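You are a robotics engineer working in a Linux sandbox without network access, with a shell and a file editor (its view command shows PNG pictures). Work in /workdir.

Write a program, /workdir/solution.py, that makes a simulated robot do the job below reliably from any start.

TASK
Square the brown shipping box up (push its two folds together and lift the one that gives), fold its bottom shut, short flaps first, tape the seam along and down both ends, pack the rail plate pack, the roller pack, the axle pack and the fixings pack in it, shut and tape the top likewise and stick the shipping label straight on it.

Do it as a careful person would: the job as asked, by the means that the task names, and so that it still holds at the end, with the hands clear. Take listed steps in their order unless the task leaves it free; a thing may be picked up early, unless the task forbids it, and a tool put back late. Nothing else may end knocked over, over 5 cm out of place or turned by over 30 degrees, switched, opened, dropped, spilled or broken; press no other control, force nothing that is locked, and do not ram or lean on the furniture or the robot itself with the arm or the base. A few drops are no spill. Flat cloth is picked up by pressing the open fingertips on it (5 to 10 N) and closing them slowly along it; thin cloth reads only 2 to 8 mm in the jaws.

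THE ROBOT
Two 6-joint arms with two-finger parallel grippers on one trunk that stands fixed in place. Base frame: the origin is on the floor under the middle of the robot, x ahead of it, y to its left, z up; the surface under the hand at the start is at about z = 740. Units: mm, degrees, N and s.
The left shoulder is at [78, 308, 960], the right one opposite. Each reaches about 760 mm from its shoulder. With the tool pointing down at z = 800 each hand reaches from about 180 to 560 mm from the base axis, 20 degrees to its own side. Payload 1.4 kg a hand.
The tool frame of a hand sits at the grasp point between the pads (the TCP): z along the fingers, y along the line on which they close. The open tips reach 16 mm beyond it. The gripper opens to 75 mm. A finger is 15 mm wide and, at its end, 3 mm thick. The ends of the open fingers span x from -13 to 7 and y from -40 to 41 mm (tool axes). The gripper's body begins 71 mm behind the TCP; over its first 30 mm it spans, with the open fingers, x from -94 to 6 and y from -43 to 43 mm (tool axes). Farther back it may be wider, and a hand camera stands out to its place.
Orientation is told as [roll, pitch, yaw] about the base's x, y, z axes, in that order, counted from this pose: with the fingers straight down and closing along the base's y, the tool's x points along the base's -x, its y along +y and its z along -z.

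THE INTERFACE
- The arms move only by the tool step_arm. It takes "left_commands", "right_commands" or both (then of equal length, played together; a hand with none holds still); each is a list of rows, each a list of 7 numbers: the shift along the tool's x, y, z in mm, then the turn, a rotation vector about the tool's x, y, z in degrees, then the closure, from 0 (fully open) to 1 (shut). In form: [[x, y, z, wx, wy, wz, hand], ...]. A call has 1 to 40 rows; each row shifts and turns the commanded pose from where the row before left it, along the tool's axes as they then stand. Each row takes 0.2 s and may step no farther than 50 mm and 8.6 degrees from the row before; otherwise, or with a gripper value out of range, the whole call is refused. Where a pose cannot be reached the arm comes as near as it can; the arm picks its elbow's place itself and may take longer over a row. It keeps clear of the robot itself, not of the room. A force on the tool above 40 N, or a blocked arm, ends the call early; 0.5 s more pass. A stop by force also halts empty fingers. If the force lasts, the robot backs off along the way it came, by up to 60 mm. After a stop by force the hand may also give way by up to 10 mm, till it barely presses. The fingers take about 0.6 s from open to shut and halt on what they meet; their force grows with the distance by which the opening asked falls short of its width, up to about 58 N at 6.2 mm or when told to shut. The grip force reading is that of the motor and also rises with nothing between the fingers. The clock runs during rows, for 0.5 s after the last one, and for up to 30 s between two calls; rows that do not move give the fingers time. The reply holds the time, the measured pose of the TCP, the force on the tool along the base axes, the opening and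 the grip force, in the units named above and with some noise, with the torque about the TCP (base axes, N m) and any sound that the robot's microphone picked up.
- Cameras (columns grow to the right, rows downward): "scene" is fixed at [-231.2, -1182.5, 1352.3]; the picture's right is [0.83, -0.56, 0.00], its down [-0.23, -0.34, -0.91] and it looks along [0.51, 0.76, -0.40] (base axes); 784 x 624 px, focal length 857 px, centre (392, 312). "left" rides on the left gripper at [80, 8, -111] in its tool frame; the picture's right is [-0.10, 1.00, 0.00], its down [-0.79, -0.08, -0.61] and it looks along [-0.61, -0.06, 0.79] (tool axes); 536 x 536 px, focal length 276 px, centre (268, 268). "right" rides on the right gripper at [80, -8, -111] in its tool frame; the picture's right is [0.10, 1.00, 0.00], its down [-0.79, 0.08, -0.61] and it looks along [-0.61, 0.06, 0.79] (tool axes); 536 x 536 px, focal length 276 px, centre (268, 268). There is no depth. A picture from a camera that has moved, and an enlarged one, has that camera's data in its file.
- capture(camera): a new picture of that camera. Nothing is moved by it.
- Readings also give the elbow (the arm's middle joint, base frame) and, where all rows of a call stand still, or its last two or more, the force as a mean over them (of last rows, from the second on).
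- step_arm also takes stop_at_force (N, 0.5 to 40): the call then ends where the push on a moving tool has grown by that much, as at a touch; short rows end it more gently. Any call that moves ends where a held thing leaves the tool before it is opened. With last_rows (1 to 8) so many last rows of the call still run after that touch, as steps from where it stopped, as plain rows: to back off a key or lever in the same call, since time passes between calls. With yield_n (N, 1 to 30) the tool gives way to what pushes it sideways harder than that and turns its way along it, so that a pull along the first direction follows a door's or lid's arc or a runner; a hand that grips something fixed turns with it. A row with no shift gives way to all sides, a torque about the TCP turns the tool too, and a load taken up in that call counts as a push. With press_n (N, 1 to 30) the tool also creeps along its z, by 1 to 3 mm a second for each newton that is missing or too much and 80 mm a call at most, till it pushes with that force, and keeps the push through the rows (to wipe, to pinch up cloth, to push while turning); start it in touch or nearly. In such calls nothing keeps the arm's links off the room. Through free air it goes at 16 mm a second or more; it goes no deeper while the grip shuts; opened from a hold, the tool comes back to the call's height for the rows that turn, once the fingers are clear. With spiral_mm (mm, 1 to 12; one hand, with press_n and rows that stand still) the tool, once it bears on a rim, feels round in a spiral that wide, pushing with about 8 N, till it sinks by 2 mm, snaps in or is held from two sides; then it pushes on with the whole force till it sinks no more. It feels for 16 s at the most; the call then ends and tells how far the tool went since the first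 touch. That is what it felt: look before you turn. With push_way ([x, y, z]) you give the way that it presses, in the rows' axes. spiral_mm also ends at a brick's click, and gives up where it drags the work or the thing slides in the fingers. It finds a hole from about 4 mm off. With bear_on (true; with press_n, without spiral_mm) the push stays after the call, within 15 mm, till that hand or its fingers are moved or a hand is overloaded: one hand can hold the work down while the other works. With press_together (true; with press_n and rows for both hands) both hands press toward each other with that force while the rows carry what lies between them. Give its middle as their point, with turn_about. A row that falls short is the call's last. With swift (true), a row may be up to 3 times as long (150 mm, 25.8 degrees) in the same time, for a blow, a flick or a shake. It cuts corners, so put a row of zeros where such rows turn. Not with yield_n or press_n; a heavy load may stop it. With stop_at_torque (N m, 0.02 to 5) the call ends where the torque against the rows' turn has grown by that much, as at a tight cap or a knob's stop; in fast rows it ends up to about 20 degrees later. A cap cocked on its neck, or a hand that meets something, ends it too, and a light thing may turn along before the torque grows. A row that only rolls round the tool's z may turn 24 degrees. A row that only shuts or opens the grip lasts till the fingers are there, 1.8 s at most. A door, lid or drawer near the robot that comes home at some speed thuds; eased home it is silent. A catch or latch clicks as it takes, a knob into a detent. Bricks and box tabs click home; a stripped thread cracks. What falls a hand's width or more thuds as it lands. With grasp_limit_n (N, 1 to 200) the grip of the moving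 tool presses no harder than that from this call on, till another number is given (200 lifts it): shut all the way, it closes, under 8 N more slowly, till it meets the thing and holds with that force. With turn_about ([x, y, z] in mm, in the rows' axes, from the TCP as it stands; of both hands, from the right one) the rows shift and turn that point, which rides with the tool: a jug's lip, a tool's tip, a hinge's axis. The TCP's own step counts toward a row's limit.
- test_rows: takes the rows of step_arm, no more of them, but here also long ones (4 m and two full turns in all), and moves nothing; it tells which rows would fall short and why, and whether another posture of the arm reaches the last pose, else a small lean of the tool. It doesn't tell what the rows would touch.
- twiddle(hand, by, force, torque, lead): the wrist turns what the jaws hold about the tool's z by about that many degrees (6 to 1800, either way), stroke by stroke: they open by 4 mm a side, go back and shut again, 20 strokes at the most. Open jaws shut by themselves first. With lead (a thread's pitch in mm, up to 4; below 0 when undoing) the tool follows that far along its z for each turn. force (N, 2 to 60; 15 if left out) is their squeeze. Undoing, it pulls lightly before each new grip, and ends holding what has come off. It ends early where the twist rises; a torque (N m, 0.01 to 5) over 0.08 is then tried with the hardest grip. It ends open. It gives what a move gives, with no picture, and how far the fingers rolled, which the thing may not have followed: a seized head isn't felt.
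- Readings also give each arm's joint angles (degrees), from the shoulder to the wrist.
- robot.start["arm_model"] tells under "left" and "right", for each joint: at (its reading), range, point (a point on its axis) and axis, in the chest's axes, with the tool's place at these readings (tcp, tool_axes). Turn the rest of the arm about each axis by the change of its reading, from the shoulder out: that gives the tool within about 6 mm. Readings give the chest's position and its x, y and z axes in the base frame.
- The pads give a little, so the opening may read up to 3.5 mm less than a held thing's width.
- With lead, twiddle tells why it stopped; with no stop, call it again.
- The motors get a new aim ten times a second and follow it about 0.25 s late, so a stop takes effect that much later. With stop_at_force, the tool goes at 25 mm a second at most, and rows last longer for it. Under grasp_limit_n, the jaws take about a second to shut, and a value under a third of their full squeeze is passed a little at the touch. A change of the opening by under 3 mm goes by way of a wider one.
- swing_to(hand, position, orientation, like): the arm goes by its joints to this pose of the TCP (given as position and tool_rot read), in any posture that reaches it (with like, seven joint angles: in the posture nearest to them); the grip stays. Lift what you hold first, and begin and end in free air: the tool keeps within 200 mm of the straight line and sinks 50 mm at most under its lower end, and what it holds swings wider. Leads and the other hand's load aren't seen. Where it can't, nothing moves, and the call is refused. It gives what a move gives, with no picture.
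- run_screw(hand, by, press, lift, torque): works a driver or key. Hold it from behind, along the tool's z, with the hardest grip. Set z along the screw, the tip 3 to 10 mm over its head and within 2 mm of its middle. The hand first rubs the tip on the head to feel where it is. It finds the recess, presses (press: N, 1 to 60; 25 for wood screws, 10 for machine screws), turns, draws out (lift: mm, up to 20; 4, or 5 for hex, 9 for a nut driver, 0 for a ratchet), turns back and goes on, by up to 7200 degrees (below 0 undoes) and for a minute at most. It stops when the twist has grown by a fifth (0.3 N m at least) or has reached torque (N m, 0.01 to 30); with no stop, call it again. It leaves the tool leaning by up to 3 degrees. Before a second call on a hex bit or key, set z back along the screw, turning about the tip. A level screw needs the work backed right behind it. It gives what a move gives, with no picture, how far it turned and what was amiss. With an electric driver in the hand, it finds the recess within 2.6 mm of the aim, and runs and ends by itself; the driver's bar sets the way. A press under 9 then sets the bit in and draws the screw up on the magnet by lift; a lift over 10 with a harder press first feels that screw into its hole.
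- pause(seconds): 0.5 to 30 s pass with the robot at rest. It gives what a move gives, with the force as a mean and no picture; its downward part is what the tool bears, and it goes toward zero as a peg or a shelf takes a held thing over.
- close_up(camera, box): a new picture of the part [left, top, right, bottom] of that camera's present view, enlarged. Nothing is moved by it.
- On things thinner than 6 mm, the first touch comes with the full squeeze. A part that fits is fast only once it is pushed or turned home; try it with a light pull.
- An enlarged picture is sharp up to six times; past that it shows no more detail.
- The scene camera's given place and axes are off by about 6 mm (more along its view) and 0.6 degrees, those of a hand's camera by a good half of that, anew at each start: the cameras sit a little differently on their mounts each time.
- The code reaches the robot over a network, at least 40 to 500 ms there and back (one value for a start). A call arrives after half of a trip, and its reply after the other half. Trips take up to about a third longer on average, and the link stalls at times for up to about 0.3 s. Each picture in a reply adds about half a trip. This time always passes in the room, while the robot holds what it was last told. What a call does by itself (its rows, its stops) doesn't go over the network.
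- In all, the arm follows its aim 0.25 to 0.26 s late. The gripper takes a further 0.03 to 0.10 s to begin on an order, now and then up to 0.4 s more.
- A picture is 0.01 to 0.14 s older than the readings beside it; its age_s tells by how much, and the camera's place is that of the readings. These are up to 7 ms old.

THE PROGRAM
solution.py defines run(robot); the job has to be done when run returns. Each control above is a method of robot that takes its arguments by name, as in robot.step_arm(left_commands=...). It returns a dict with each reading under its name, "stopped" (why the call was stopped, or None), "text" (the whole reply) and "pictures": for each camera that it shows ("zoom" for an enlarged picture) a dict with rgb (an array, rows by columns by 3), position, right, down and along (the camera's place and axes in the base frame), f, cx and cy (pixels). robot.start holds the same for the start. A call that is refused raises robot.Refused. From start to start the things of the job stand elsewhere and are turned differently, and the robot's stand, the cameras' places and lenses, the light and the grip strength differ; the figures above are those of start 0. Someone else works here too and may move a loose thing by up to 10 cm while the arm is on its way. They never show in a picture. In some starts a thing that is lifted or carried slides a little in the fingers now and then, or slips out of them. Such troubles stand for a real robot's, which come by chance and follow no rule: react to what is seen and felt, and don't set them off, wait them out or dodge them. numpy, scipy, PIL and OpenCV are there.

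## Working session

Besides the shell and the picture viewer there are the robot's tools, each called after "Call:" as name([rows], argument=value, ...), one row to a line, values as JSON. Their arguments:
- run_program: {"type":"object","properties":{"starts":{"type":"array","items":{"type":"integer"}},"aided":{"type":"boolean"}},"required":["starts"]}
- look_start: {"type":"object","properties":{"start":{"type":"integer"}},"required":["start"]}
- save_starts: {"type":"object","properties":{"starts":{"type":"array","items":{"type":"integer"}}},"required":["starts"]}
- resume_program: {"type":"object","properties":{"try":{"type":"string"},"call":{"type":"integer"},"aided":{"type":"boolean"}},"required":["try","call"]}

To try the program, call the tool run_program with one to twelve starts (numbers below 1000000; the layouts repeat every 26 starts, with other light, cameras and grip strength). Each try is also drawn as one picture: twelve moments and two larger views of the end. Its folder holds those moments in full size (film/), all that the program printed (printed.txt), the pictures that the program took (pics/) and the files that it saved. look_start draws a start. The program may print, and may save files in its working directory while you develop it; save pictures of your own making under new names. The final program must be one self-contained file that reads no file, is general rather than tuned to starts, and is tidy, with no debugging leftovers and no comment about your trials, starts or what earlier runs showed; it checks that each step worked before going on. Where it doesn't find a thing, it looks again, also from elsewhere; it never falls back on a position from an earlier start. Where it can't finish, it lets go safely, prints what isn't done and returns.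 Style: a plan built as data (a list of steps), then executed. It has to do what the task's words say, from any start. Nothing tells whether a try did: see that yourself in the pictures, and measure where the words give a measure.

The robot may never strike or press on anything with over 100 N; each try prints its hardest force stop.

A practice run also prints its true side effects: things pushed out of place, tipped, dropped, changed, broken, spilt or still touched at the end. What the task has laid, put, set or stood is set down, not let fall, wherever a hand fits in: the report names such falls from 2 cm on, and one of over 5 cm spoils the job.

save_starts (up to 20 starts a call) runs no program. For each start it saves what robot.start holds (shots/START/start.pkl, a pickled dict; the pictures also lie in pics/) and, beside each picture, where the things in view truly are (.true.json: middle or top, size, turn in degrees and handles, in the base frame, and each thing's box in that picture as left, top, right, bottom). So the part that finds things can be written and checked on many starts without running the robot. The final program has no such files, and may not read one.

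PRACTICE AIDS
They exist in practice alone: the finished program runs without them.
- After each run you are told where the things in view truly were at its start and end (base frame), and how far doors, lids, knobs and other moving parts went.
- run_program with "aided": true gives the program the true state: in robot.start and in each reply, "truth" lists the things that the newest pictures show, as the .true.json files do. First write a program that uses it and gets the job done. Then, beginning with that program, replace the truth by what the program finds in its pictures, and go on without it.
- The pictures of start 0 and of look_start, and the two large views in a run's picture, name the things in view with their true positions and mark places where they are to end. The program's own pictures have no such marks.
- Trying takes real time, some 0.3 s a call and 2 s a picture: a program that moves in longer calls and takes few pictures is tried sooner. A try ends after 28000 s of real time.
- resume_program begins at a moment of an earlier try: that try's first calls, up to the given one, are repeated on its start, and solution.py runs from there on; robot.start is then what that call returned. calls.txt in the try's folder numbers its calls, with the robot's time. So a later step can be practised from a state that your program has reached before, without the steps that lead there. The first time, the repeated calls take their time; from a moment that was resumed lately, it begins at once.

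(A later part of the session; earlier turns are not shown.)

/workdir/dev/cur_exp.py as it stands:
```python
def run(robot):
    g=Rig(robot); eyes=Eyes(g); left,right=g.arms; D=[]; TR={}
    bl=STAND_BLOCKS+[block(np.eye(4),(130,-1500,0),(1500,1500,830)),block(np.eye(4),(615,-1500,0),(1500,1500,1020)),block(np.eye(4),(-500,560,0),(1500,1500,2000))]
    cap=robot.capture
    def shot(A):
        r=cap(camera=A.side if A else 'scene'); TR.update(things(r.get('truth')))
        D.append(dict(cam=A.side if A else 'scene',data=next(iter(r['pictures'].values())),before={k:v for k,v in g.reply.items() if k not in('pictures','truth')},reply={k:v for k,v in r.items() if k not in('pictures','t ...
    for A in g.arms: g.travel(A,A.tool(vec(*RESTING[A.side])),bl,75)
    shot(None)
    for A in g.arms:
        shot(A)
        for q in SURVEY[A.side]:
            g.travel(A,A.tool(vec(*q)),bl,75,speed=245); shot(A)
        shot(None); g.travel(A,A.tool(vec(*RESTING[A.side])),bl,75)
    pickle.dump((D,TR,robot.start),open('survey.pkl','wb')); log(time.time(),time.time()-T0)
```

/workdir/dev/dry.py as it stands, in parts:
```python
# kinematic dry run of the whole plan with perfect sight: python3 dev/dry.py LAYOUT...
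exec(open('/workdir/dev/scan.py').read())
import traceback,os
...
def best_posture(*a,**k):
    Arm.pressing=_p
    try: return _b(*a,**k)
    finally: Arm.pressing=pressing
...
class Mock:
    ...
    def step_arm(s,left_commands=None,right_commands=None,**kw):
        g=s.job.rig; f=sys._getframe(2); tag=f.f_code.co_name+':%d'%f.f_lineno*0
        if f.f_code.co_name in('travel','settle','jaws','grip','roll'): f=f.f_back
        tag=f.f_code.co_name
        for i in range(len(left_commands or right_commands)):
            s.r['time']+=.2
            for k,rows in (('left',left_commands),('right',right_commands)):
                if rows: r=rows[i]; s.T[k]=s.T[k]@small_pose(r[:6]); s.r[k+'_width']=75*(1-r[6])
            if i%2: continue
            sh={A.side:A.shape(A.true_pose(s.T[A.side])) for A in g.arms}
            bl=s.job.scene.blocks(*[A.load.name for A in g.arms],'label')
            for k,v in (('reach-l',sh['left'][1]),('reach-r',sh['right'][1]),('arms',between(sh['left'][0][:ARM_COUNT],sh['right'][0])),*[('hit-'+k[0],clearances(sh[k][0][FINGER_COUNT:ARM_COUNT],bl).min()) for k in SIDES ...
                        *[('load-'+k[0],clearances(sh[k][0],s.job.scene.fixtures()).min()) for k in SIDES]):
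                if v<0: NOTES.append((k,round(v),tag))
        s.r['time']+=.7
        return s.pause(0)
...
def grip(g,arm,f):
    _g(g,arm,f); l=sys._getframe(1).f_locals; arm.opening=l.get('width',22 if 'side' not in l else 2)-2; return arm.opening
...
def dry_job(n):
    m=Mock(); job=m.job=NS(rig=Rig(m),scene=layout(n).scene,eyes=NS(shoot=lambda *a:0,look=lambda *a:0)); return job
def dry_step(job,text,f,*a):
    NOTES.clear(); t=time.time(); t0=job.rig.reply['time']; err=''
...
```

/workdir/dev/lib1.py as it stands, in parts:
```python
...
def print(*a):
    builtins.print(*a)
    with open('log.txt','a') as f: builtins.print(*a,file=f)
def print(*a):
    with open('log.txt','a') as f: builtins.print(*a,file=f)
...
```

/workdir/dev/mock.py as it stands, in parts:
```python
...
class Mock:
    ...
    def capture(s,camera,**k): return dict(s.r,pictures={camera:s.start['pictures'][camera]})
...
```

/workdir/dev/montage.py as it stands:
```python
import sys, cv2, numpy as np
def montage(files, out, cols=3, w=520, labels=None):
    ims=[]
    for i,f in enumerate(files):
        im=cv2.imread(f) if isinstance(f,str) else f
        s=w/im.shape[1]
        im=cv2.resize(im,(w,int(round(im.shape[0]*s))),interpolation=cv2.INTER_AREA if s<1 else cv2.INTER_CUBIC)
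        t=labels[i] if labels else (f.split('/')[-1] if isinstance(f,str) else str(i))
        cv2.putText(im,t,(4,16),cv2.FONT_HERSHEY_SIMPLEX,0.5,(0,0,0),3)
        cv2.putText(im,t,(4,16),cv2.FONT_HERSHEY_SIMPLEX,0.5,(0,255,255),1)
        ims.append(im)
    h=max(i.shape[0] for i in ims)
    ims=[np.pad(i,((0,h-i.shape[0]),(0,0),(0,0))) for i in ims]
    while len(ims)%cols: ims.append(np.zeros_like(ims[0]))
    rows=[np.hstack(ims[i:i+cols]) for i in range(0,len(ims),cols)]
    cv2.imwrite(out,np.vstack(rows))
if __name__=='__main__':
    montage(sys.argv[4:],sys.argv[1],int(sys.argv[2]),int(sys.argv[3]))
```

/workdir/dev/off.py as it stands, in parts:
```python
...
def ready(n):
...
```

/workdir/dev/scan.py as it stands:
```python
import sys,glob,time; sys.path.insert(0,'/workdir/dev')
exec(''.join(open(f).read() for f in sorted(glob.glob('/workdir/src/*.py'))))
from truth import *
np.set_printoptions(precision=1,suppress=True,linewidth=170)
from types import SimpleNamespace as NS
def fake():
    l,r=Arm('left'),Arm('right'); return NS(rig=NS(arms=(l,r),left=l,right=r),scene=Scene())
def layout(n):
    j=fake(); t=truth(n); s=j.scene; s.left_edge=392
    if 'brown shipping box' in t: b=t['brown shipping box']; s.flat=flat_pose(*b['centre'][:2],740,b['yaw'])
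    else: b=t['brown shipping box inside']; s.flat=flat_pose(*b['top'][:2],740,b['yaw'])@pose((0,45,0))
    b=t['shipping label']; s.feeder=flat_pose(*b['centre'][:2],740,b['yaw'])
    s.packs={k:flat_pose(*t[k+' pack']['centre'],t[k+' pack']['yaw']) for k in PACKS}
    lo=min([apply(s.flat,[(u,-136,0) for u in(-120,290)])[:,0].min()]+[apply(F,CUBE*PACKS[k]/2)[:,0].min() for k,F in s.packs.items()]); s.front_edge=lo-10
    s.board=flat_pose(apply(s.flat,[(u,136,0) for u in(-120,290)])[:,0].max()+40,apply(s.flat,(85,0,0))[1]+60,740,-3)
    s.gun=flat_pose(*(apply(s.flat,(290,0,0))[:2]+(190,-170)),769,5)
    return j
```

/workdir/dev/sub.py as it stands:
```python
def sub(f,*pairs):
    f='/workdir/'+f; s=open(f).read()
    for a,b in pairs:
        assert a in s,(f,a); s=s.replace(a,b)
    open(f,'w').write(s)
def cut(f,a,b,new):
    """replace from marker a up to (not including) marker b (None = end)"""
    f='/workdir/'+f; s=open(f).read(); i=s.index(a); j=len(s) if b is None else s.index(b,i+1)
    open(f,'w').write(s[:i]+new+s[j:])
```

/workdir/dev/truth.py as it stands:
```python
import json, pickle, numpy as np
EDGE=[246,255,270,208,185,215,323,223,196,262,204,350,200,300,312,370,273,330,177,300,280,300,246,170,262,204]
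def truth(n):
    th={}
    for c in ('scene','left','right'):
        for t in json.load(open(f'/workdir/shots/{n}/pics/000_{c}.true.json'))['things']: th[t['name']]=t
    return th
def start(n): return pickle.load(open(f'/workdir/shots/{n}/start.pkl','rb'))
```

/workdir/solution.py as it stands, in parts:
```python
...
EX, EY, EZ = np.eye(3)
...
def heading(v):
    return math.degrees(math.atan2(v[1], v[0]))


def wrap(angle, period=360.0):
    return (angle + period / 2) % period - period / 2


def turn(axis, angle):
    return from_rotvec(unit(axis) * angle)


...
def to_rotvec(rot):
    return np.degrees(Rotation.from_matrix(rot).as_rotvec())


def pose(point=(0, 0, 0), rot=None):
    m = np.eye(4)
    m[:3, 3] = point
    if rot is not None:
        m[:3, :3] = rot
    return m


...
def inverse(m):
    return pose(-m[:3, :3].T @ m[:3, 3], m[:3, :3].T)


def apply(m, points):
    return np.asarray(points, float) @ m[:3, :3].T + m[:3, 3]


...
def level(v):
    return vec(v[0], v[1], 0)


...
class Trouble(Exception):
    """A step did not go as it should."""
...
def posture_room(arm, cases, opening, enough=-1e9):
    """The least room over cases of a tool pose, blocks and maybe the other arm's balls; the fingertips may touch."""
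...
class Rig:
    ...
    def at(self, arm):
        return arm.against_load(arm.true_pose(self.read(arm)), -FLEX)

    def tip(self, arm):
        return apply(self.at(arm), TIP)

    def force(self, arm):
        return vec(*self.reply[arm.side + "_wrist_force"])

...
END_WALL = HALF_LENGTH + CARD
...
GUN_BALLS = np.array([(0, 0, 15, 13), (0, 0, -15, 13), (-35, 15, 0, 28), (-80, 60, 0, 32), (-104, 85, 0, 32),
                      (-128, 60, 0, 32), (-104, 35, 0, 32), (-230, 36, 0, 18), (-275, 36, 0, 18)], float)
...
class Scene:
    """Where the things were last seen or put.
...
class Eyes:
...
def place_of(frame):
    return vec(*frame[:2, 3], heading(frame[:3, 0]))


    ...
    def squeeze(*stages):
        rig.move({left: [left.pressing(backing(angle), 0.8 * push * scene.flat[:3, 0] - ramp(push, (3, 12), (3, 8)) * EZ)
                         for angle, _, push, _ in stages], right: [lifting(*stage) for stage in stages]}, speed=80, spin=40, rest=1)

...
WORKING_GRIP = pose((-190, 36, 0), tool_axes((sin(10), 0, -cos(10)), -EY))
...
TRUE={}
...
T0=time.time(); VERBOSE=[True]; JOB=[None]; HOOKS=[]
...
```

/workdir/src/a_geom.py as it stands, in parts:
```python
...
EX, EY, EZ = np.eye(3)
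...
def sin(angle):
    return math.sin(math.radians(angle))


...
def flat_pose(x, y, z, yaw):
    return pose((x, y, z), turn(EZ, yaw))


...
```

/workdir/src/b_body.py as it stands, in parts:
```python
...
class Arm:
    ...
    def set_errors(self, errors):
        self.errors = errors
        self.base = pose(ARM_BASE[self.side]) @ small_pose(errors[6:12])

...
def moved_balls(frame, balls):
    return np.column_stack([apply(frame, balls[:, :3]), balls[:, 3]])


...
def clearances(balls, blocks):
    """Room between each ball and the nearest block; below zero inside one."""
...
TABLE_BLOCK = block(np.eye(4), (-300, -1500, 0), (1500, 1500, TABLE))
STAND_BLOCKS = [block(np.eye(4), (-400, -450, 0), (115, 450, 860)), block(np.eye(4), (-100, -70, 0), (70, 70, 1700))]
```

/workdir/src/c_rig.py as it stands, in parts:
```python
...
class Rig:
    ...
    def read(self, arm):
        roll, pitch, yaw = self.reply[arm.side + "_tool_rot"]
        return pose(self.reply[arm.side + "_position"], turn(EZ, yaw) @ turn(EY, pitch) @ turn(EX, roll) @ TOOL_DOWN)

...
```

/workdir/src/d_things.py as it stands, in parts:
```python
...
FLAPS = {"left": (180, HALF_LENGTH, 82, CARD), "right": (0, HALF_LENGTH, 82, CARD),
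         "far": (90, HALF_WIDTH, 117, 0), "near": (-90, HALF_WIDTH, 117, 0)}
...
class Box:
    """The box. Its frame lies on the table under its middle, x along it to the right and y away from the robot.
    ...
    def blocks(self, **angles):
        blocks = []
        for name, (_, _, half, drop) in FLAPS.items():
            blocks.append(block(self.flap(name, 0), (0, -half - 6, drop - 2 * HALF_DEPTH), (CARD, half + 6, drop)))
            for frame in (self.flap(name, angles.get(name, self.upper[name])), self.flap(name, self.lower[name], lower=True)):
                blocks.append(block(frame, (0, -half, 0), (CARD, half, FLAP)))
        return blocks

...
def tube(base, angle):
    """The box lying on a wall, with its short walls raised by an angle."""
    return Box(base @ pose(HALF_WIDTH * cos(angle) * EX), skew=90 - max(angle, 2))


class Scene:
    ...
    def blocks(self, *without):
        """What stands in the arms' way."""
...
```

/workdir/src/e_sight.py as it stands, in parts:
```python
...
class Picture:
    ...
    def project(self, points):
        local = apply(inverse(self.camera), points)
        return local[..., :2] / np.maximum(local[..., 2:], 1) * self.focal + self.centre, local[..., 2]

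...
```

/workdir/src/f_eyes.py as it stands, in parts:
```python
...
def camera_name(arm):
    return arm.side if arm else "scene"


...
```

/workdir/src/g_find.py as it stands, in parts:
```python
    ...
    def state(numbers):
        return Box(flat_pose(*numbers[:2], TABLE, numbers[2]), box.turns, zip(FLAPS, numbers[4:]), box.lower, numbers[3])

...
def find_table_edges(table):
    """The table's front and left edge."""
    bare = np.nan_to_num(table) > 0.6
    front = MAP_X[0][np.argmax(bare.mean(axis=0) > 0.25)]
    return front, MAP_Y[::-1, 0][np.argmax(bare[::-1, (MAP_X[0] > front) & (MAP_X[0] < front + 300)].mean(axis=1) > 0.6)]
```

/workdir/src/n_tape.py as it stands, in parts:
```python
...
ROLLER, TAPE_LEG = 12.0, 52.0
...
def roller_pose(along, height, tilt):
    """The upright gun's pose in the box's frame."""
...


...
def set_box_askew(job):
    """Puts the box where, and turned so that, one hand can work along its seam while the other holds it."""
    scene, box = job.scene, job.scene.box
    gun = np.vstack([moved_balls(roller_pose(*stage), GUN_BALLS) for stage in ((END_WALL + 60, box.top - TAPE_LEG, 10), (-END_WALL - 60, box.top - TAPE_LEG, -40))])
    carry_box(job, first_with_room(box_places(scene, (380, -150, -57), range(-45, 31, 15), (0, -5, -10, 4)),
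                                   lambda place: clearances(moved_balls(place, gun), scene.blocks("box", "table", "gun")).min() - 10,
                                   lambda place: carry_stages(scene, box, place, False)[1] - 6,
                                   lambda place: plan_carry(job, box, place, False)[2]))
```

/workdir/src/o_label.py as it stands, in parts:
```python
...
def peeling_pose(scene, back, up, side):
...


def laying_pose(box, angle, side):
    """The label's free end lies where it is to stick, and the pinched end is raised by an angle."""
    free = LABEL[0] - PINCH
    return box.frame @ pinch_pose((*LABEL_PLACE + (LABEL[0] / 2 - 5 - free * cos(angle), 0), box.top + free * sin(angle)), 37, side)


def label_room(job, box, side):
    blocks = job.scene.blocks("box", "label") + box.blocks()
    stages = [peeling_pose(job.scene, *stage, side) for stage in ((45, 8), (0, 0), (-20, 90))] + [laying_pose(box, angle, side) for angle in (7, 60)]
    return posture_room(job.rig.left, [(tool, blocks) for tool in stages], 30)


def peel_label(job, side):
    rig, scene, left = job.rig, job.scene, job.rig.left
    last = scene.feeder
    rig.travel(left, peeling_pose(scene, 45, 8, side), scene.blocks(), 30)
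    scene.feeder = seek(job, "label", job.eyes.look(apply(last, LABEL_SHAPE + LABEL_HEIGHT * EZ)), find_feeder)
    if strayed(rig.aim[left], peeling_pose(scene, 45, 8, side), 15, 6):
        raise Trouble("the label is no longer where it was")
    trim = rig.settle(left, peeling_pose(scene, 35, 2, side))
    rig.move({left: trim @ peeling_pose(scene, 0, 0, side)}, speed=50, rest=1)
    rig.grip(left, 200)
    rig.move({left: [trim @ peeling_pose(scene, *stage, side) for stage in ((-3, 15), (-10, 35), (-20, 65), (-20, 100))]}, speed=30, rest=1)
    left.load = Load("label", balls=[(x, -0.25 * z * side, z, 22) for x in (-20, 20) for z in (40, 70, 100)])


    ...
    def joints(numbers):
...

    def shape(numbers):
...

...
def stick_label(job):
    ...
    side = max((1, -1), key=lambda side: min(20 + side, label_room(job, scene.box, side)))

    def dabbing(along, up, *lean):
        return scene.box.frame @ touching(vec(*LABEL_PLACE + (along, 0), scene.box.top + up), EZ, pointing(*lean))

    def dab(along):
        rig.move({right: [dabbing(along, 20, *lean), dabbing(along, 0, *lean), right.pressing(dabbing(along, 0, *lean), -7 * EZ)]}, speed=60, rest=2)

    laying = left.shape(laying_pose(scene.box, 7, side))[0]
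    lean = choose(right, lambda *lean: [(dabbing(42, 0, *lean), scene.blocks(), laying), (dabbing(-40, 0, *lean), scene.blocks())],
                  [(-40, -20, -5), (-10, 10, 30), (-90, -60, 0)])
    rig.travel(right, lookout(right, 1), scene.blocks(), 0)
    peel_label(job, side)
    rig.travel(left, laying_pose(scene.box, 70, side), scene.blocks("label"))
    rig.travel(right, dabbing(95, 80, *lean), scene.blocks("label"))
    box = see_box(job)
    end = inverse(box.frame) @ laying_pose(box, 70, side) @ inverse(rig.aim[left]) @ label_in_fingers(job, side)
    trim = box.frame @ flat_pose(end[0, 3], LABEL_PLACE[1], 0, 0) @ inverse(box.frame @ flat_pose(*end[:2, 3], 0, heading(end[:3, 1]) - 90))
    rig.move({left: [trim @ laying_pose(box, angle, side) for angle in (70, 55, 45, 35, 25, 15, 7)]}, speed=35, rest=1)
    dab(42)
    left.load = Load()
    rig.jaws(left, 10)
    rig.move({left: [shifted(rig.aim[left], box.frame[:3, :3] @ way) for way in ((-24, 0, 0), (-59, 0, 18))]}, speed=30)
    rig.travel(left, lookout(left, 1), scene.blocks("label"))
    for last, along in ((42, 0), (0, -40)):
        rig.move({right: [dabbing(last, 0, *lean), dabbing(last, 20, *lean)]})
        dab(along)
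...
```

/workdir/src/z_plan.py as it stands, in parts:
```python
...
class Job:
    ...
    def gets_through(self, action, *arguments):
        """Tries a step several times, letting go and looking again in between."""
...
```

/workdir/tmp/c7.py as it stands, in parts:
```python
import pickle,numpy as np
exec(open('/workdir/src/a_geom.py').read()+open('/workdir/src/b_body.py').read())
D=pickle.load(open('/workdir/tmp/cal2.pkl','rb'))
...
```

```bash
cd /workdir && python3 - <<'E'
exec(open('/workdir/dev/sub.py').read())
sub('dev/scan.py',("    return j\n","    s.box=tube(s.flat,0); s.gun_home=s.gun; s.board[0,3]=max(s.board[0,3],*[F[0,3]+75 for F in s.packs.values() if F[1,3]<-30],0)\n    s.board[1,3]=min(s.board[1,3],s.feeder[1,3]-290) if s.feeder[0,3]+90>s.board[0,3] else s.board[1,3]\n    return j\n"))
E
git add -A >/dev/null; git commit -qm "all steps drafted"; V=1 python3 dev/dry.py 2
```

```text
  2 move the packs out of th {}  61+8s
  2 square the box up {'hit-r@square_box': -20}  51+1s
  2 stand the box bottom up {'hit-r@carry_box': -35}  19+2s
  2 fold the bottom's short  {'hit-l@bend': -5, 'hit-r@bend': -6}  29+0s
  2 turn the box for shuttin {'hit-l@carry_box': -33}  16+1s
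  2 fold the bottom's long f {'hit-r@push_long_flap': -15}  57+3s
  2 tape the bottom {'hit-r@roll': -49, 'hit-r@roll_tape_on': -44, 'hit-r@lay_gun_down': -29}  105+1s
  2 turn the box over {'hit-r@carry_box': -33}  39+6s
  2 pack the rail plate pack {'choose-l@put_in_box': 5}  26+0s
  2 pack the roller pack {'choose-l@put_in_box': 4}  27+0s
  2 pack the axle pack {}  25+0s
  2 pack the fixings pack {}  29+0s
  2 fold the top's short fla {'hit-l@bend': -7, 'hit-r@bend': -7}  29+1s
  2 turn the box for shuttin {'hit-l@carry_box': -35}  17+1s
  2 fold the top's long flap {'hit-r@push_long_flap': -15}  49+3s
  2 tape the top {'hit-r@roll': -49, 'hit-r@roll_tape_on': -44, 'hit-r@lay_gun_down': -27}  85+1s
  2 stick the label on {} TROUBLE there is no place with room for this @['dry_step', 'stick_label', 'first_with_room'] 0+0s
2 sim 674 cpu 35 (450, -232, -75) (429, -153, -75) (365, -20, -92) (380, -150, -57) (365, 0, -92) (380, -150, -57)bash: git: command not found
bash: git: command not found
```

```bash
cd /workdir && rm .gitignore; cp -r src src_v2; python3 - <<'E'
exec(open('/workdir/dev/sub.py').read())
sub('dev/dry.py',("for A in g.arms],'label')","for A in g.arms],'label','box' if tag in('carry_box','square_box','bend','push_long_flap','squeeze') else '')"))
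E
cat > tmp/t.py <<'E'
exec(open('/workdir/dev/dry.py').read())
job=dry_job(2); s=job.scene; s.packs={}; shut=dict.fromkeys(FLAPS,90.); s.box=Box(flat_pose(380,-150,740,-57),3,shut,shut); L,R=job.rig.arms
for side in (1,-1):
    for T in [peeling_pose(s, *stage, side) for stage in ((45, 8), (0, 0), (-20, 90))] + [laying_pose(s.box, angle, side) for angle in (7, 60)]:
        b,sp=L.shape(T,30); c=clearances(b,s.blocks('label')); print(side,L.joints(T),round(sp),c[4:].argmin()+4,c[4:].min().round())
for st in ((136,60,10),(0,118,5),(-120,118,-54),(-136,54,-54),(-186,54,-40)):
    T=s.box.frame@roller_pose(*st)@WORKING_GRIP; b,sp=R.shape(T,20); c=np.array([clearances(b,[k]) for k in s.blocks('gun')]); print(st,T[:3,3],R.joints(T),round(sp),np.unravel_index(c.argmin(),c.shape),c.min().round())
E
python3 tmp/t.py
```

```text
1 [ 10.3  57.7  82.3  18.6 -65.9 155.7] -38 39 50.0
1 [  5.1  59.3  82.9   6.4 -63.5 144.7] -27 4 26.0
1 [  2.8  49.1  79.9  15.8 -62.3 140.5] -22 39 50.0
1 [-67.   26.4 124.8 -23.2   7.4  83.2] 35 5 6.0
1 [-65.7  25.1 106.   -3.2   6.4  84. ] 34 33 48.0
-1 [ 11.8  88.   19.6  54.1 -66.4 -20.9] 0 39 50.0
-1 [  7.3  86.1  26.4  40.  -64.6 -30.9] 2 5 26.0
-1 [  5.3  82.3  14.5  52.3 -63.7 -34.8] -2 39 50.0
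-1 [-53.5  25.8 126.2 -24.4  -3.3 -88.5] 29 6 6.0
-1 [-53.7  24.4 107.3  -4.2  -3.1 -88.7] 29 39 50.0
(136, 60, 10) [ 491.3 -321.5  980.9] [-20.8   8.3 132.3 -32.2  54.2  -4.4] 34 (np.int64(1), np.int64(39)) 50.0
(0, 118, 5) [ 408.6 -194.  1044.1] [  4.  -24.6 144.9 -17.9  29.4  -0.5] 30 (np.int64(1), np.int64(39)) 50.0
(-120, 118, -54) [242.4  61.8 998.8] [ 86.3   9.  134.7 -39.8 -60.6 -41.8] 27 (np.int64(2), np.int64(30)) -37.0
(-136, 54, -54) [233.7  75.2 934.8] [ 88.1  23.1 135.8 -54.2 -62.4 -40.9] 26 (np.int64(2), np.int64(30)) -44.0
(-186, 54, -40) [227.2  85.3 962.7] [ 88.   14.8 133.  -40.4 -60.2 -24.8] 28 (np.int64(2), np.int64(30)) -44.0
```

```bash
cd /workdir && python3 - <<'E'
exec(open('/workdir/dev/sub.py').read())
sub('dev/scan.py',("s.feeder=flat_pose(*b['centre'][:2],740,b['yaw'])","s.feeder=flat_pose(*b['centre'][:2],740,b['yaw']+90)"))
E
cat > tmp/t2.py <<'E'
exec(open('/workdir/dev/off.py').read())
ims=[]
for n in (4,12,15,23):
    g,eyes,views,TR,F=ready(n)
    for p in views:
        P=np.array([(0,0,z) for z in (870,950,1050,1150)],float); uv,d=p.project(P)
        if d.min()>30 and np.all((uv>10)&(uv<p.size-10),axis=1).sum()>=2:
            im=np.uint8(np.clip(p.rgb[...,::-1]*1.6,0,255)).copy()
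            for z in (860,960,1060): cv2.polylines(im,[np.int32(p.project(RING*30+z*EZ)[0])],True,(0,255,255),1)
            ims.append(im)
print(len(ims)); montage(ims[:4],'tmp/m1.png',4,380)
E
python3 tmp/t2.py; (python3 dev/dry.py 0 1 2 3 4 5 6 7 8 9 10 11 12 > tmp/d1.txt 2>&1 & python3 dev/dry.py 13 14 15 16 17 18 19 20 21 22 23 24 25 > tmp/d2.txt 2>&1 &) ; sleep 1
```

```text
13
```

View /workdir/tmp/m1.png

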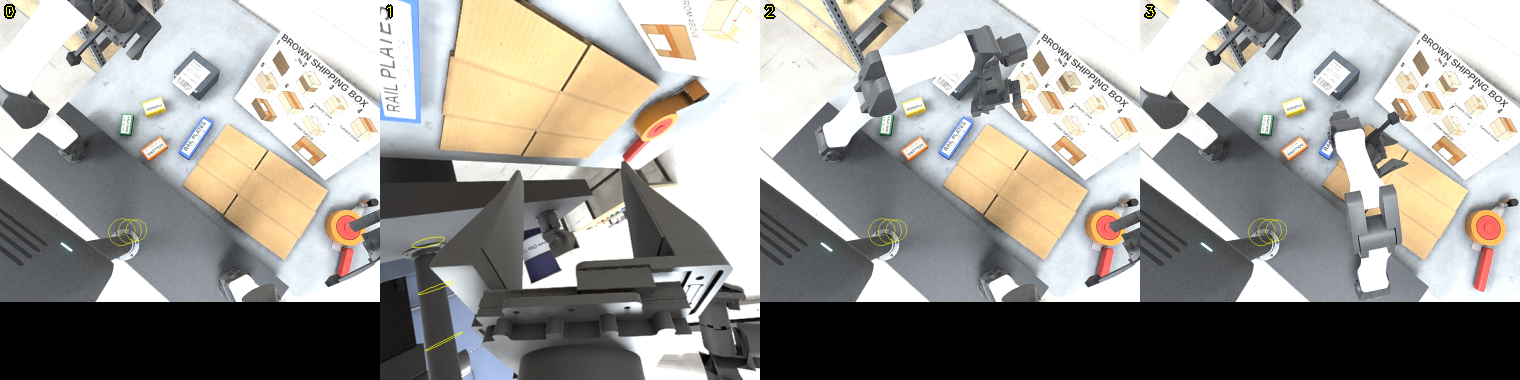

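```bash
cd /workdir && pkill -f dry.py; python3 - <<'E'
exec(open('/workdir/dev/sub.py').read())
sub('src/b_body.py',("(-100, -70, 0), (70, 70, 1700)","(-60, -35, 0), (15, 35, 1700)"))
sub('src/n_tape.py',('''    gun = np.vstack([moved_balls(roller_pose(*stage), GUN_BALLS) for stage in ((END_WALL + 60, box.top - TAPE_LEG, 10), (-END_WALL - 60, box.top - TAPE_LEG, -40))])
''','''    ends = [roller_pose(END_WALL + 60, box.top - TAPE_LEG, 10), roller_pose(-END_WALL - 60, box.top - TAPE_LEG, -40)]
    gun, blocks = np.vstack([moved_balls(end, GUN_BALLS) for end in ends]), scene.blocks("box", "table", "gun")
'''),('''clearances(moved_balls(place, gun), scene.blocks("box", "table", "gun")).min() - 10,
''','''clearances(moved_balls(place, gun), blocks).min() - 10,
                                   lambda place: posture_room(job.rig.right, [(place @ end @ WORKING_GRIP, blocks) for end in ends], 20) + 5,
'''))
E
(python3 dev/dry.py 0 1 2 3 4 5 6 7 8 9 10 11 12 > tmp/d1.txt 2>&1 & python3 dev/dry.py 13 14 15 16 17 18 19 20 21 22 23 24 25 > tmp/d2.txt 2>&1 &)
cat > dev/lib3.py <<'E'


# ---- dev harness
import pickle, time, builtins, sys, traceback
np.set_printoptions(precision=1, suppress=True, linewidth=170)
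JOB=[None]; TRUE={}; GAUGE=[np.eye(4)]; T0=time.time(); NPIC=[0]
def now(): return JOB[0].rig.reply['time'] if JOB[0] else 0
def log(*a,f='log.txt'):
    for name in {f,'moves.txt'}:
        with open(name,'a') as h: builtins.print('%.0f'%now(),*a,file=h)
def print(*a):
    tb=sys.exc_info()[2]; log('!!',*a,'@'+'>'.join(x.name for x in traceback.extract_tb(tb)[1:] if x.name[0]!='_') if tb else '')
I=lambda v: ','.join('%d' % round(x) for x in v)
def things(t):
    if isinstance(t, dict): t = t.get('things', t)
    return {x['name'].replace('brown shipping box ', ''): x for x in t or []}
def note_truth(r):
    for k,v in things(r.get('truth')).items(): TRUE[k]=dict(v,at=now())
def fresh(k): return k in TRUE and TRUE[k]['at']>=now()-.01
def true_state():
    t=TRUE; g=lambda k: '%d'%t[k]['now'] if fresh(k) and 'now' in t[k] else '?'
    w=g('left wall') if g('left wall')!='?' else g('right wall')
    fl=lambda e: '/'.join(g('%s %s flap'%(k,e)) for k in ('left','right','back','front'))
    return 'W%s b%s t%s'%(w,fl('bottom'),fl('top')) if t else ''
def true_middle():
    t=TRUE
    for a,b in (('left wall','right wall'),('brown shipping box','back wall')):
        if fresh(a) and fresh(b):
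            yaw=heading(np.subtract(t['right wall']['centre'],t['left wall']['centre'])) if a=='left wall' else t['brown shipping box']['yaw']
            return flat_pose(*np.add(t[a]['centre'],t[b]['centre'])/2,wrap(yaw+80,180)-80)
def true_frame(k): return flat_pose(*TRUE[k]['centre'],TRUE[k]['yaw']) if fresh(k) else None
def err(mine,true,per=360):
    if true is None or mine is None: return ''
    d=place_of(GAUGE[0]@mine)-place_of(true); return 'err %s'%I([d[0],d[1],wrap(d[2],per)])
def plain(o):
    if isinstance(o,np.ndarray): return ('np',o.tolist())
    if isinstance(o,(Box,Scene,Load)): return (type(o).__name__,plain(o.__dict__))
    if isinstance(o,Picture): return ('Picture',plain(dict(index=o.index,cast=o.cast,camera=o.camera,balls=o.balls.round(1),side=camera_name(o.arm),errors=o.arm.errors if o.arm else 0)))
    if isinstance(o,dict): return {k:plain(v) for k,v in o.items()}
    if isinstance(o,(list,tuple)): return [plain(v) for v in o]
    return o.item() if isinstance(o,np.generic) else o
def unplain(o):
    if isinstance(o,tuple):
        if o[0]=='np': return np.array(o[1])
        if o[0]=='Picture': return load_picture(unplain(o[1]))
        x=object.__new__(globals()[o[0]]); x.__dict__.update(unplain(o[1])); return x
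    if isinstance(o,dict): return {k:unplain(v) for k,v in o.items()}
    return [unplain(v) for v in o] if isinstance(o,list) else o
def record(f,*item):
    with open(f,'ab') as h: pickle.dump((now(),*plain(item)),h)
def save_state(job):
    g=job.rig; record('state.pkl',[[g.command[A],g.aim[A],g.squeeze[A],A.opening,A.load,A.errors] for A in g.arms],job.scene,job.eyes.casts,job.eyes.errors,GAUGE[0])
def restore(robot,st):
    if not all(k in (robot.start.get('pictures') or {}) for k in ('scene','left','right')): robot.start['pictures']={k:robot.capture(camera=k)['pictures'][k] for k in ('scene','left','right')}; NPIC[0]=3
    job=Job(robot); g=job.rig; arms,job.scene,job.eyes.casts,job.eyes.errors,GAUGE[0]=unplain(list(st[1:]))
    for k,v in Scene().__dict__.items(): job.scene.__dict__.setdefault(k,v)
    for A,(c,a,s,o,l,e) in zip(g.arms,arms): g.command[A],g.aim[A],g.squeeze[A],A.opening,A.load=c,a,s,o,l; A.set_errors(e)
    return job
def hook(owner,name):
    def deco(f):
        old=getattr(owner,name) if owner else globals()[name]
        def _w(*a,**k): return f(old,*a,**k)
        setattr(owner,name,_w) if owner else globals().__setitem__(name,_w)
    return deco
@hook(Job,'__init__')
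def _h(old,job,robot): old(job,robot); JOB[0]=job; note_truth(robot.start)
@hook(Job,'manages')
def _h(old,job,action,*a):
    log('==',action.__name__,*a,'(%d)'%(time.time()-T0))
    try: return old(job,action,*a)
    except Exception: log('CRASH',traceback.format_exc()[-900:]); raise
@hook(Picture,'balance')
def _h(old,p,cast): old(p,cast); p.cast=np.array(cast)
@hook(Eyes,'shoot')
def _h(old,eyes,*a):
    robot=eyes.rig.robot
    class Spy:
        def __getattr__(s,k):
            def call(**kw): r=getattr(robot,k)(**kw); note_truth(r); return r
            return call
    eyes.rig.robot=Spy()
    try: p=old(eyes,*a)
    finally: eyes.rig.robot=robot
    p.index=NPIC[0]; NPIC[0]+=1; return p
@hook(Rig,'move')
def _h(old,g,paths,*a,**k):
    f=sys._getframe(2); tag=f.f_code.co_name[:9]
    try: old(g,paths,*a,**k)
    finally:
        note_truth(g.reply); job=JOB[0]; save_state(job); s=job.scene; F=s.box.frame if s.box is not None else np.eye(4)
        if tag in('square_bo','squeeze'): F=s.box.base
        snd=[l for l in g.reply['text'].splitlines() if 'heard' in l.lower()]; m=true_middle()
        full=true_state().split()+([I([*(inverse(GAUGE[0])@m)[:3,3],place_of(m)[2]])] if m is not None else []); st=' '.join(w for w in full if w not in getattr(log,'st',())); log.st=full
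        log(tag,*['%s %s F%s'%(A.side[0].upper(),I(apply(inverse(F),g.tip(A) if A.load.name!='gun' else (g.at(A)@inverse(A.load.grip))[:3,3])),I(F[:3,:3].T@g.force(A))) for A in paths],'| '+st if st else '',*snd,f='moves.txt')
        if any(w in ' '.join(snd) for w in ('thud','crack')): log('!! sound',tag,*snd)
LAST=[None]
@hook(None,'fit')
def _h(old,*a,**k): LAST[0]=r=old(*a,**k); return r
Q=lambda: 'q%.2f/%.1f'%(LAST[0][1],max(LAST[0][2][:3]))
@hook(None,'calibrate')
def _h(old,eyes,pictures):
    record('vision.pkl','calibrate',pictures); F=old(eyes,pictures); T=true_frame('brown shipping box')
    if F is not None and T is not None: GAUGE[0]=pose(level(apply(T,85*EX)-apply(F,85*EX)))
    log('calibrated',Q(),I(GAUGE[0][:2,3]),*[I(a.errors[3:7]) for a in eyes.rig.arms]); return F
def finder(name,say):
    @hook(None,name)
    def _h(old,*a):
        record('vision.pkl',name,*a); r=old(*a); log(' ',name[5:] if 'find' in name else name,len(a[0]) if isinstance(a[0],list) else '',*(['NONE',Q(),[x for x in a if isinstance(x,str)]] if r is None else say(r,*a))); return r
finder('find_pack',lambda r,p,name,*a:(name[:4],I(place_of(r)),err(r,true_frame(name+' pack'),180),Q()))
finder('find_gun',lambda r,*a:(I(place_of(r)),err(r@pose((-139,52,0)),true_frame('red tape gun')),Q()))
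finder('find_feeder',lambda r,*a:(I(place_of(r)),err(r@pose(rot=turn(EZ,-90)),true_frame('shipping label')),Q()))
finder('find_box',lambda r,*a:('T%d'%r.turns,I(place_of(r.frame)),'s%d'%r.skew,I(r.upper.values()),err(r.frame,true_middle()),Q(),true_state()))
finder('find_in_hand',lambda r,p,name,s,grip:(name[:4],I(r[:3,3]-grip[:3,3]),I(to_rotvec(grip[:3,:3].T@r[:3,:3]))))
finder('taped',lambda r,*a:(r,))
@hook(None,'find_board')
def _h(old,table,flat): r=old(table,flat); log('  board',I(place_of(r)),'edges',I(find_table_edges(table))); return r
@hook(None,'choose')
def _h(old,arm,*a,**k):
    p,r=best_posture(arm,*a,**k); log('  choose',arm.side,round(r),I(p),f='log.txt' if r<5 else 'moves.txt')
    if r<-8: raise Trouble("the %s arm has no room for this" % arm.side)
    return p
def steps(job,first,last=99):
    for text,*step in PLAN[first:last]:
        if not job.gets_through(*step): log('!! FAILED',text); return False
    log('DONE'); return True
E
cat > dev/exp.sh <<'E'
#!/bin/bash
# usage: dev/exp.sh [TRY TIME] < extra code   (when resuming: defines ST and prints the call number)
cd /workdir; cat > dev/cur_exp.py; ( cat src/[a-z]_*.py dev/lib3.py; [ -n "$1" ] && python3 dev/st.py $1 $2; cat dev/cur_exp.py ) > solution.py; python3 -c "import solution" && echo built
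E
cat > dev/st.py <<'E'
import sys,pickle
def items(f):
    with open(f,'rb') as h:
        while True:
            try: yield pickle.load(h)
            except EOFError: return
if __name__=='__main__':
    d='/workdir/runs/'+sys.argv[1]; st=[s for s in items(d+'/state.pkl') if s[0]<=float(sys.argv[2])+.5][-1]; print('ST='+repr(st))
    print('call',[l.split()[:3] for l in open(d+'/calls.txt') if l.split()[0].isdigit() and abs(float(l.split()[1])-st[0])<.11],file=sys.stderr)
E
head -12 runs/056_start4/calls.txt; cat runs/056_start4/pics/006_left.json; sleep 200; cat tmp/d1.txt tmp/d2.txt
```

```text
1 1.1 s pause
2 3.8 s step_arm
3 9.6 s step_arm
4 9.7 s capture
5 10.0 s capture
6 15.4 s step_arm
7 15.6 s capture
8 23.6 s step_arm
9 23.8 s capture
10 29.6 s step_arm
11 29.8 s capture
12 35.0 s step_arm
{"position": [233.3, 298.8, 1181.8], "right": [0.1439, 0.9889, 0.0353], "down": [0.5021, -0.1037, 0.8586], "along": [0.8527, -0.1058, -0.5115], "f": 276.5, "cx": 268.0, "cy": 268.0, "age_s": 0.047}  0 square the box up {'choose-r@plan_squaring': -12} TROUBLE there is no free way for the right arm @['dry_step', 'square_box', 'travel']
0 sim 63 cpu 9 (473, -319, -62)
  1 pack the rail plate pack {'choose-l@put_in_box': 5} 
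  1 pack the roller pack {'choose-l@put_in_box': 4} 
  1 stick the label on {} TROUBLE there is no place with room for this @['dry_step', 'stick_label', 'first_with_room']
1 sim 680 cpu 36 (458, -227, -66) (424, -152, -66) (365, -20, -92) (380, -150, -57) (365, 0, -92) (380, -150, -57)
  2 pack the rail plate pack {'choose-l@put_in_box': 5} 
  2 pack the roller pack {'choose-l@put_in_box': 4} 
  2 stick the label on {} TROUBLE there is no free way for the left arm @['dry_step', 'stick_label', 'travel']
2 sim 693 cpu 39 (450, -232, -75) (429, -153, -75) (365, -20, -92) (380, -150, -57) (365, 0, -92) (380, -150, -57)
  3 square the box up {'choose-r@plan_squaring': 5, 'press-r@lifting': -1, 'reach-r@square_box': -1} 
  3 stand the box bottom up {'reach-r@carry_box': -1} 
  3 pack the rail plate pack {'choose-l@put_in_box': 4} 
  3 pack the roller pack {'choose-l@put_in_box': 2} 
  3 stick the label on {} TROUBLE there is no free way for the left arm @['dry_step', 'stick_label', 'travel']
3 sim 703 cpu 42 (392, -254, -64) (356, -181, -64) (335, -20, -92) (380, -150, -57) (335, -20, -92) (380, -150, -57) (395, -240, -62)
  4 fold the bottom's long f {'reach-r@fold_long_flaps': -18} 
  4 pack the rail plate pack {'choose-l@put_in_box': 5} 
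  4 pack the roller pack {'choose-l@put_in_box': 4} 
  4 fold the top's long flap {'choose-r@fold_long_flaps': 5} 
  4 stick the label on {} TROUBLE there is no free way for the left arm @['dry_step', 'stick_label', 'travel']
4 sim 698 cpu 42 (348, -202, -86) (342, -120, -86) (365, -20, -92) (365, -150, -62) (365, 0, -92) (365, -150, -62)
  13 square the box up {'reach-l@square_box': -3} 
  13 pack the rail plate pack {'choose-l@put_in_box': 5} 
  13 pack the roller pack {'choose-l@put_in_box': 4} 
  13 stick the label on {} TROUBLE there is no free way for the left arm @['dry_step', 'stick_label', 'travel']
13 sim 690 cpu 33 (460, -180, -105) (477, -115, -105) (365, -20, -92) (380, -150, -57) (365, 0, -92) (380, -150, -57)
  14 pack the rail plate pack {'choose-l@put_in_box': 0} 
  14 stick the label on {} TROUBLE there is no free way for the left arm @['dry_step', 'stick_label', 'travel']
14 sim 725 cpu 41 (495, -250, -90) (495, -198, -90) (415, -20, -92) (415, -150, -57) (415, 0, -100) (415, -150, -62)
  15 square the box up {'reach-l@square_box': 0} 
  15 pack the rail plate pack {'choose-l@put_in_box': 2} 
  15 pack the roller pack {'choose-l@put_in_box': 5} 
  15 stick the label on {} TROUBLE there is no free way for the left arm @['dry_step', 'stick_label', 'travel']
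15 sim 724 cpu 38 (514, -174, -96) (522, -93, -96) (432, -20, -92) (432, -150, -57) (432, 20, -92) (432, -150, -57)
  16 pack the rail plate pack {'choose-l@put_in_box': 5} 
  16 pack the roller pack {'choose-l@put_in_box': 4} 
  16 stick the label on {} TROUBLE there is no free way for the left arm @['dry_step', 'stick_label', 'travel']
16 sim 697 cpu 37 (441, -301, -76) (421, -221, -76) (365, -20, -92) (380, -150, -57) (365, 0, -92) (380, -150, -57)
  17 pack the rail plate pack {'choose-l@put_in_box': 5} 
  17 pack the roller pack {'choose-l@put_in_box': 2} 
  17 stick the label on {} TROUBLE there is no free way for the left arm @['dry_step', 'stick_label', 'travel']
17 sim 714 cpu 37 (509, -211, -83) (499, -130, -83) (424, -20, -92) (424, -150, -57) (424, 0, -84) (424, -150, -57)
```

```bash
cd /workdir && python3 - <<'E'
exec(open('/workdir/dev/sub.py').read())
sub('src/o_label.py',
("box.top + free * sin(angle)), 37, side)","box.top + free * sin(angle) + up), 37, side)"),("def laying_pose(box, angle, side):","def laying_pose(box, angle, up, side):"),
("[laying_pose(box, angle, side) for angle in (7, 60)]","[laying_pose(box, *stage, side) for stage in ((7, 0), (45, 50))]"),
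("laying_pose(scene.box, 7, side)","laying_pose(scene.box, 7, 0, side)"),("70, side)","45, 50, side)"),
("[trim @ laying_pose(box, angle, side) for angle in (70, 55, 45, 35, 25, 15, 7)]","[trim @ laying_pose(box, *stage, side) for stage in ((45, 30), (45, 0), (35, 0), (25, 0), (15, 0), (7, 0))]"),
("z, 22) for x in (-20, 20) for z in (40, 70, 100)]","z, 14) for x in (-26, 0, 26) for z in (30, 55, 80, 105)]"))
E
pkill -f dry.py; echo | dev/exp.sh
```

```text
built
```

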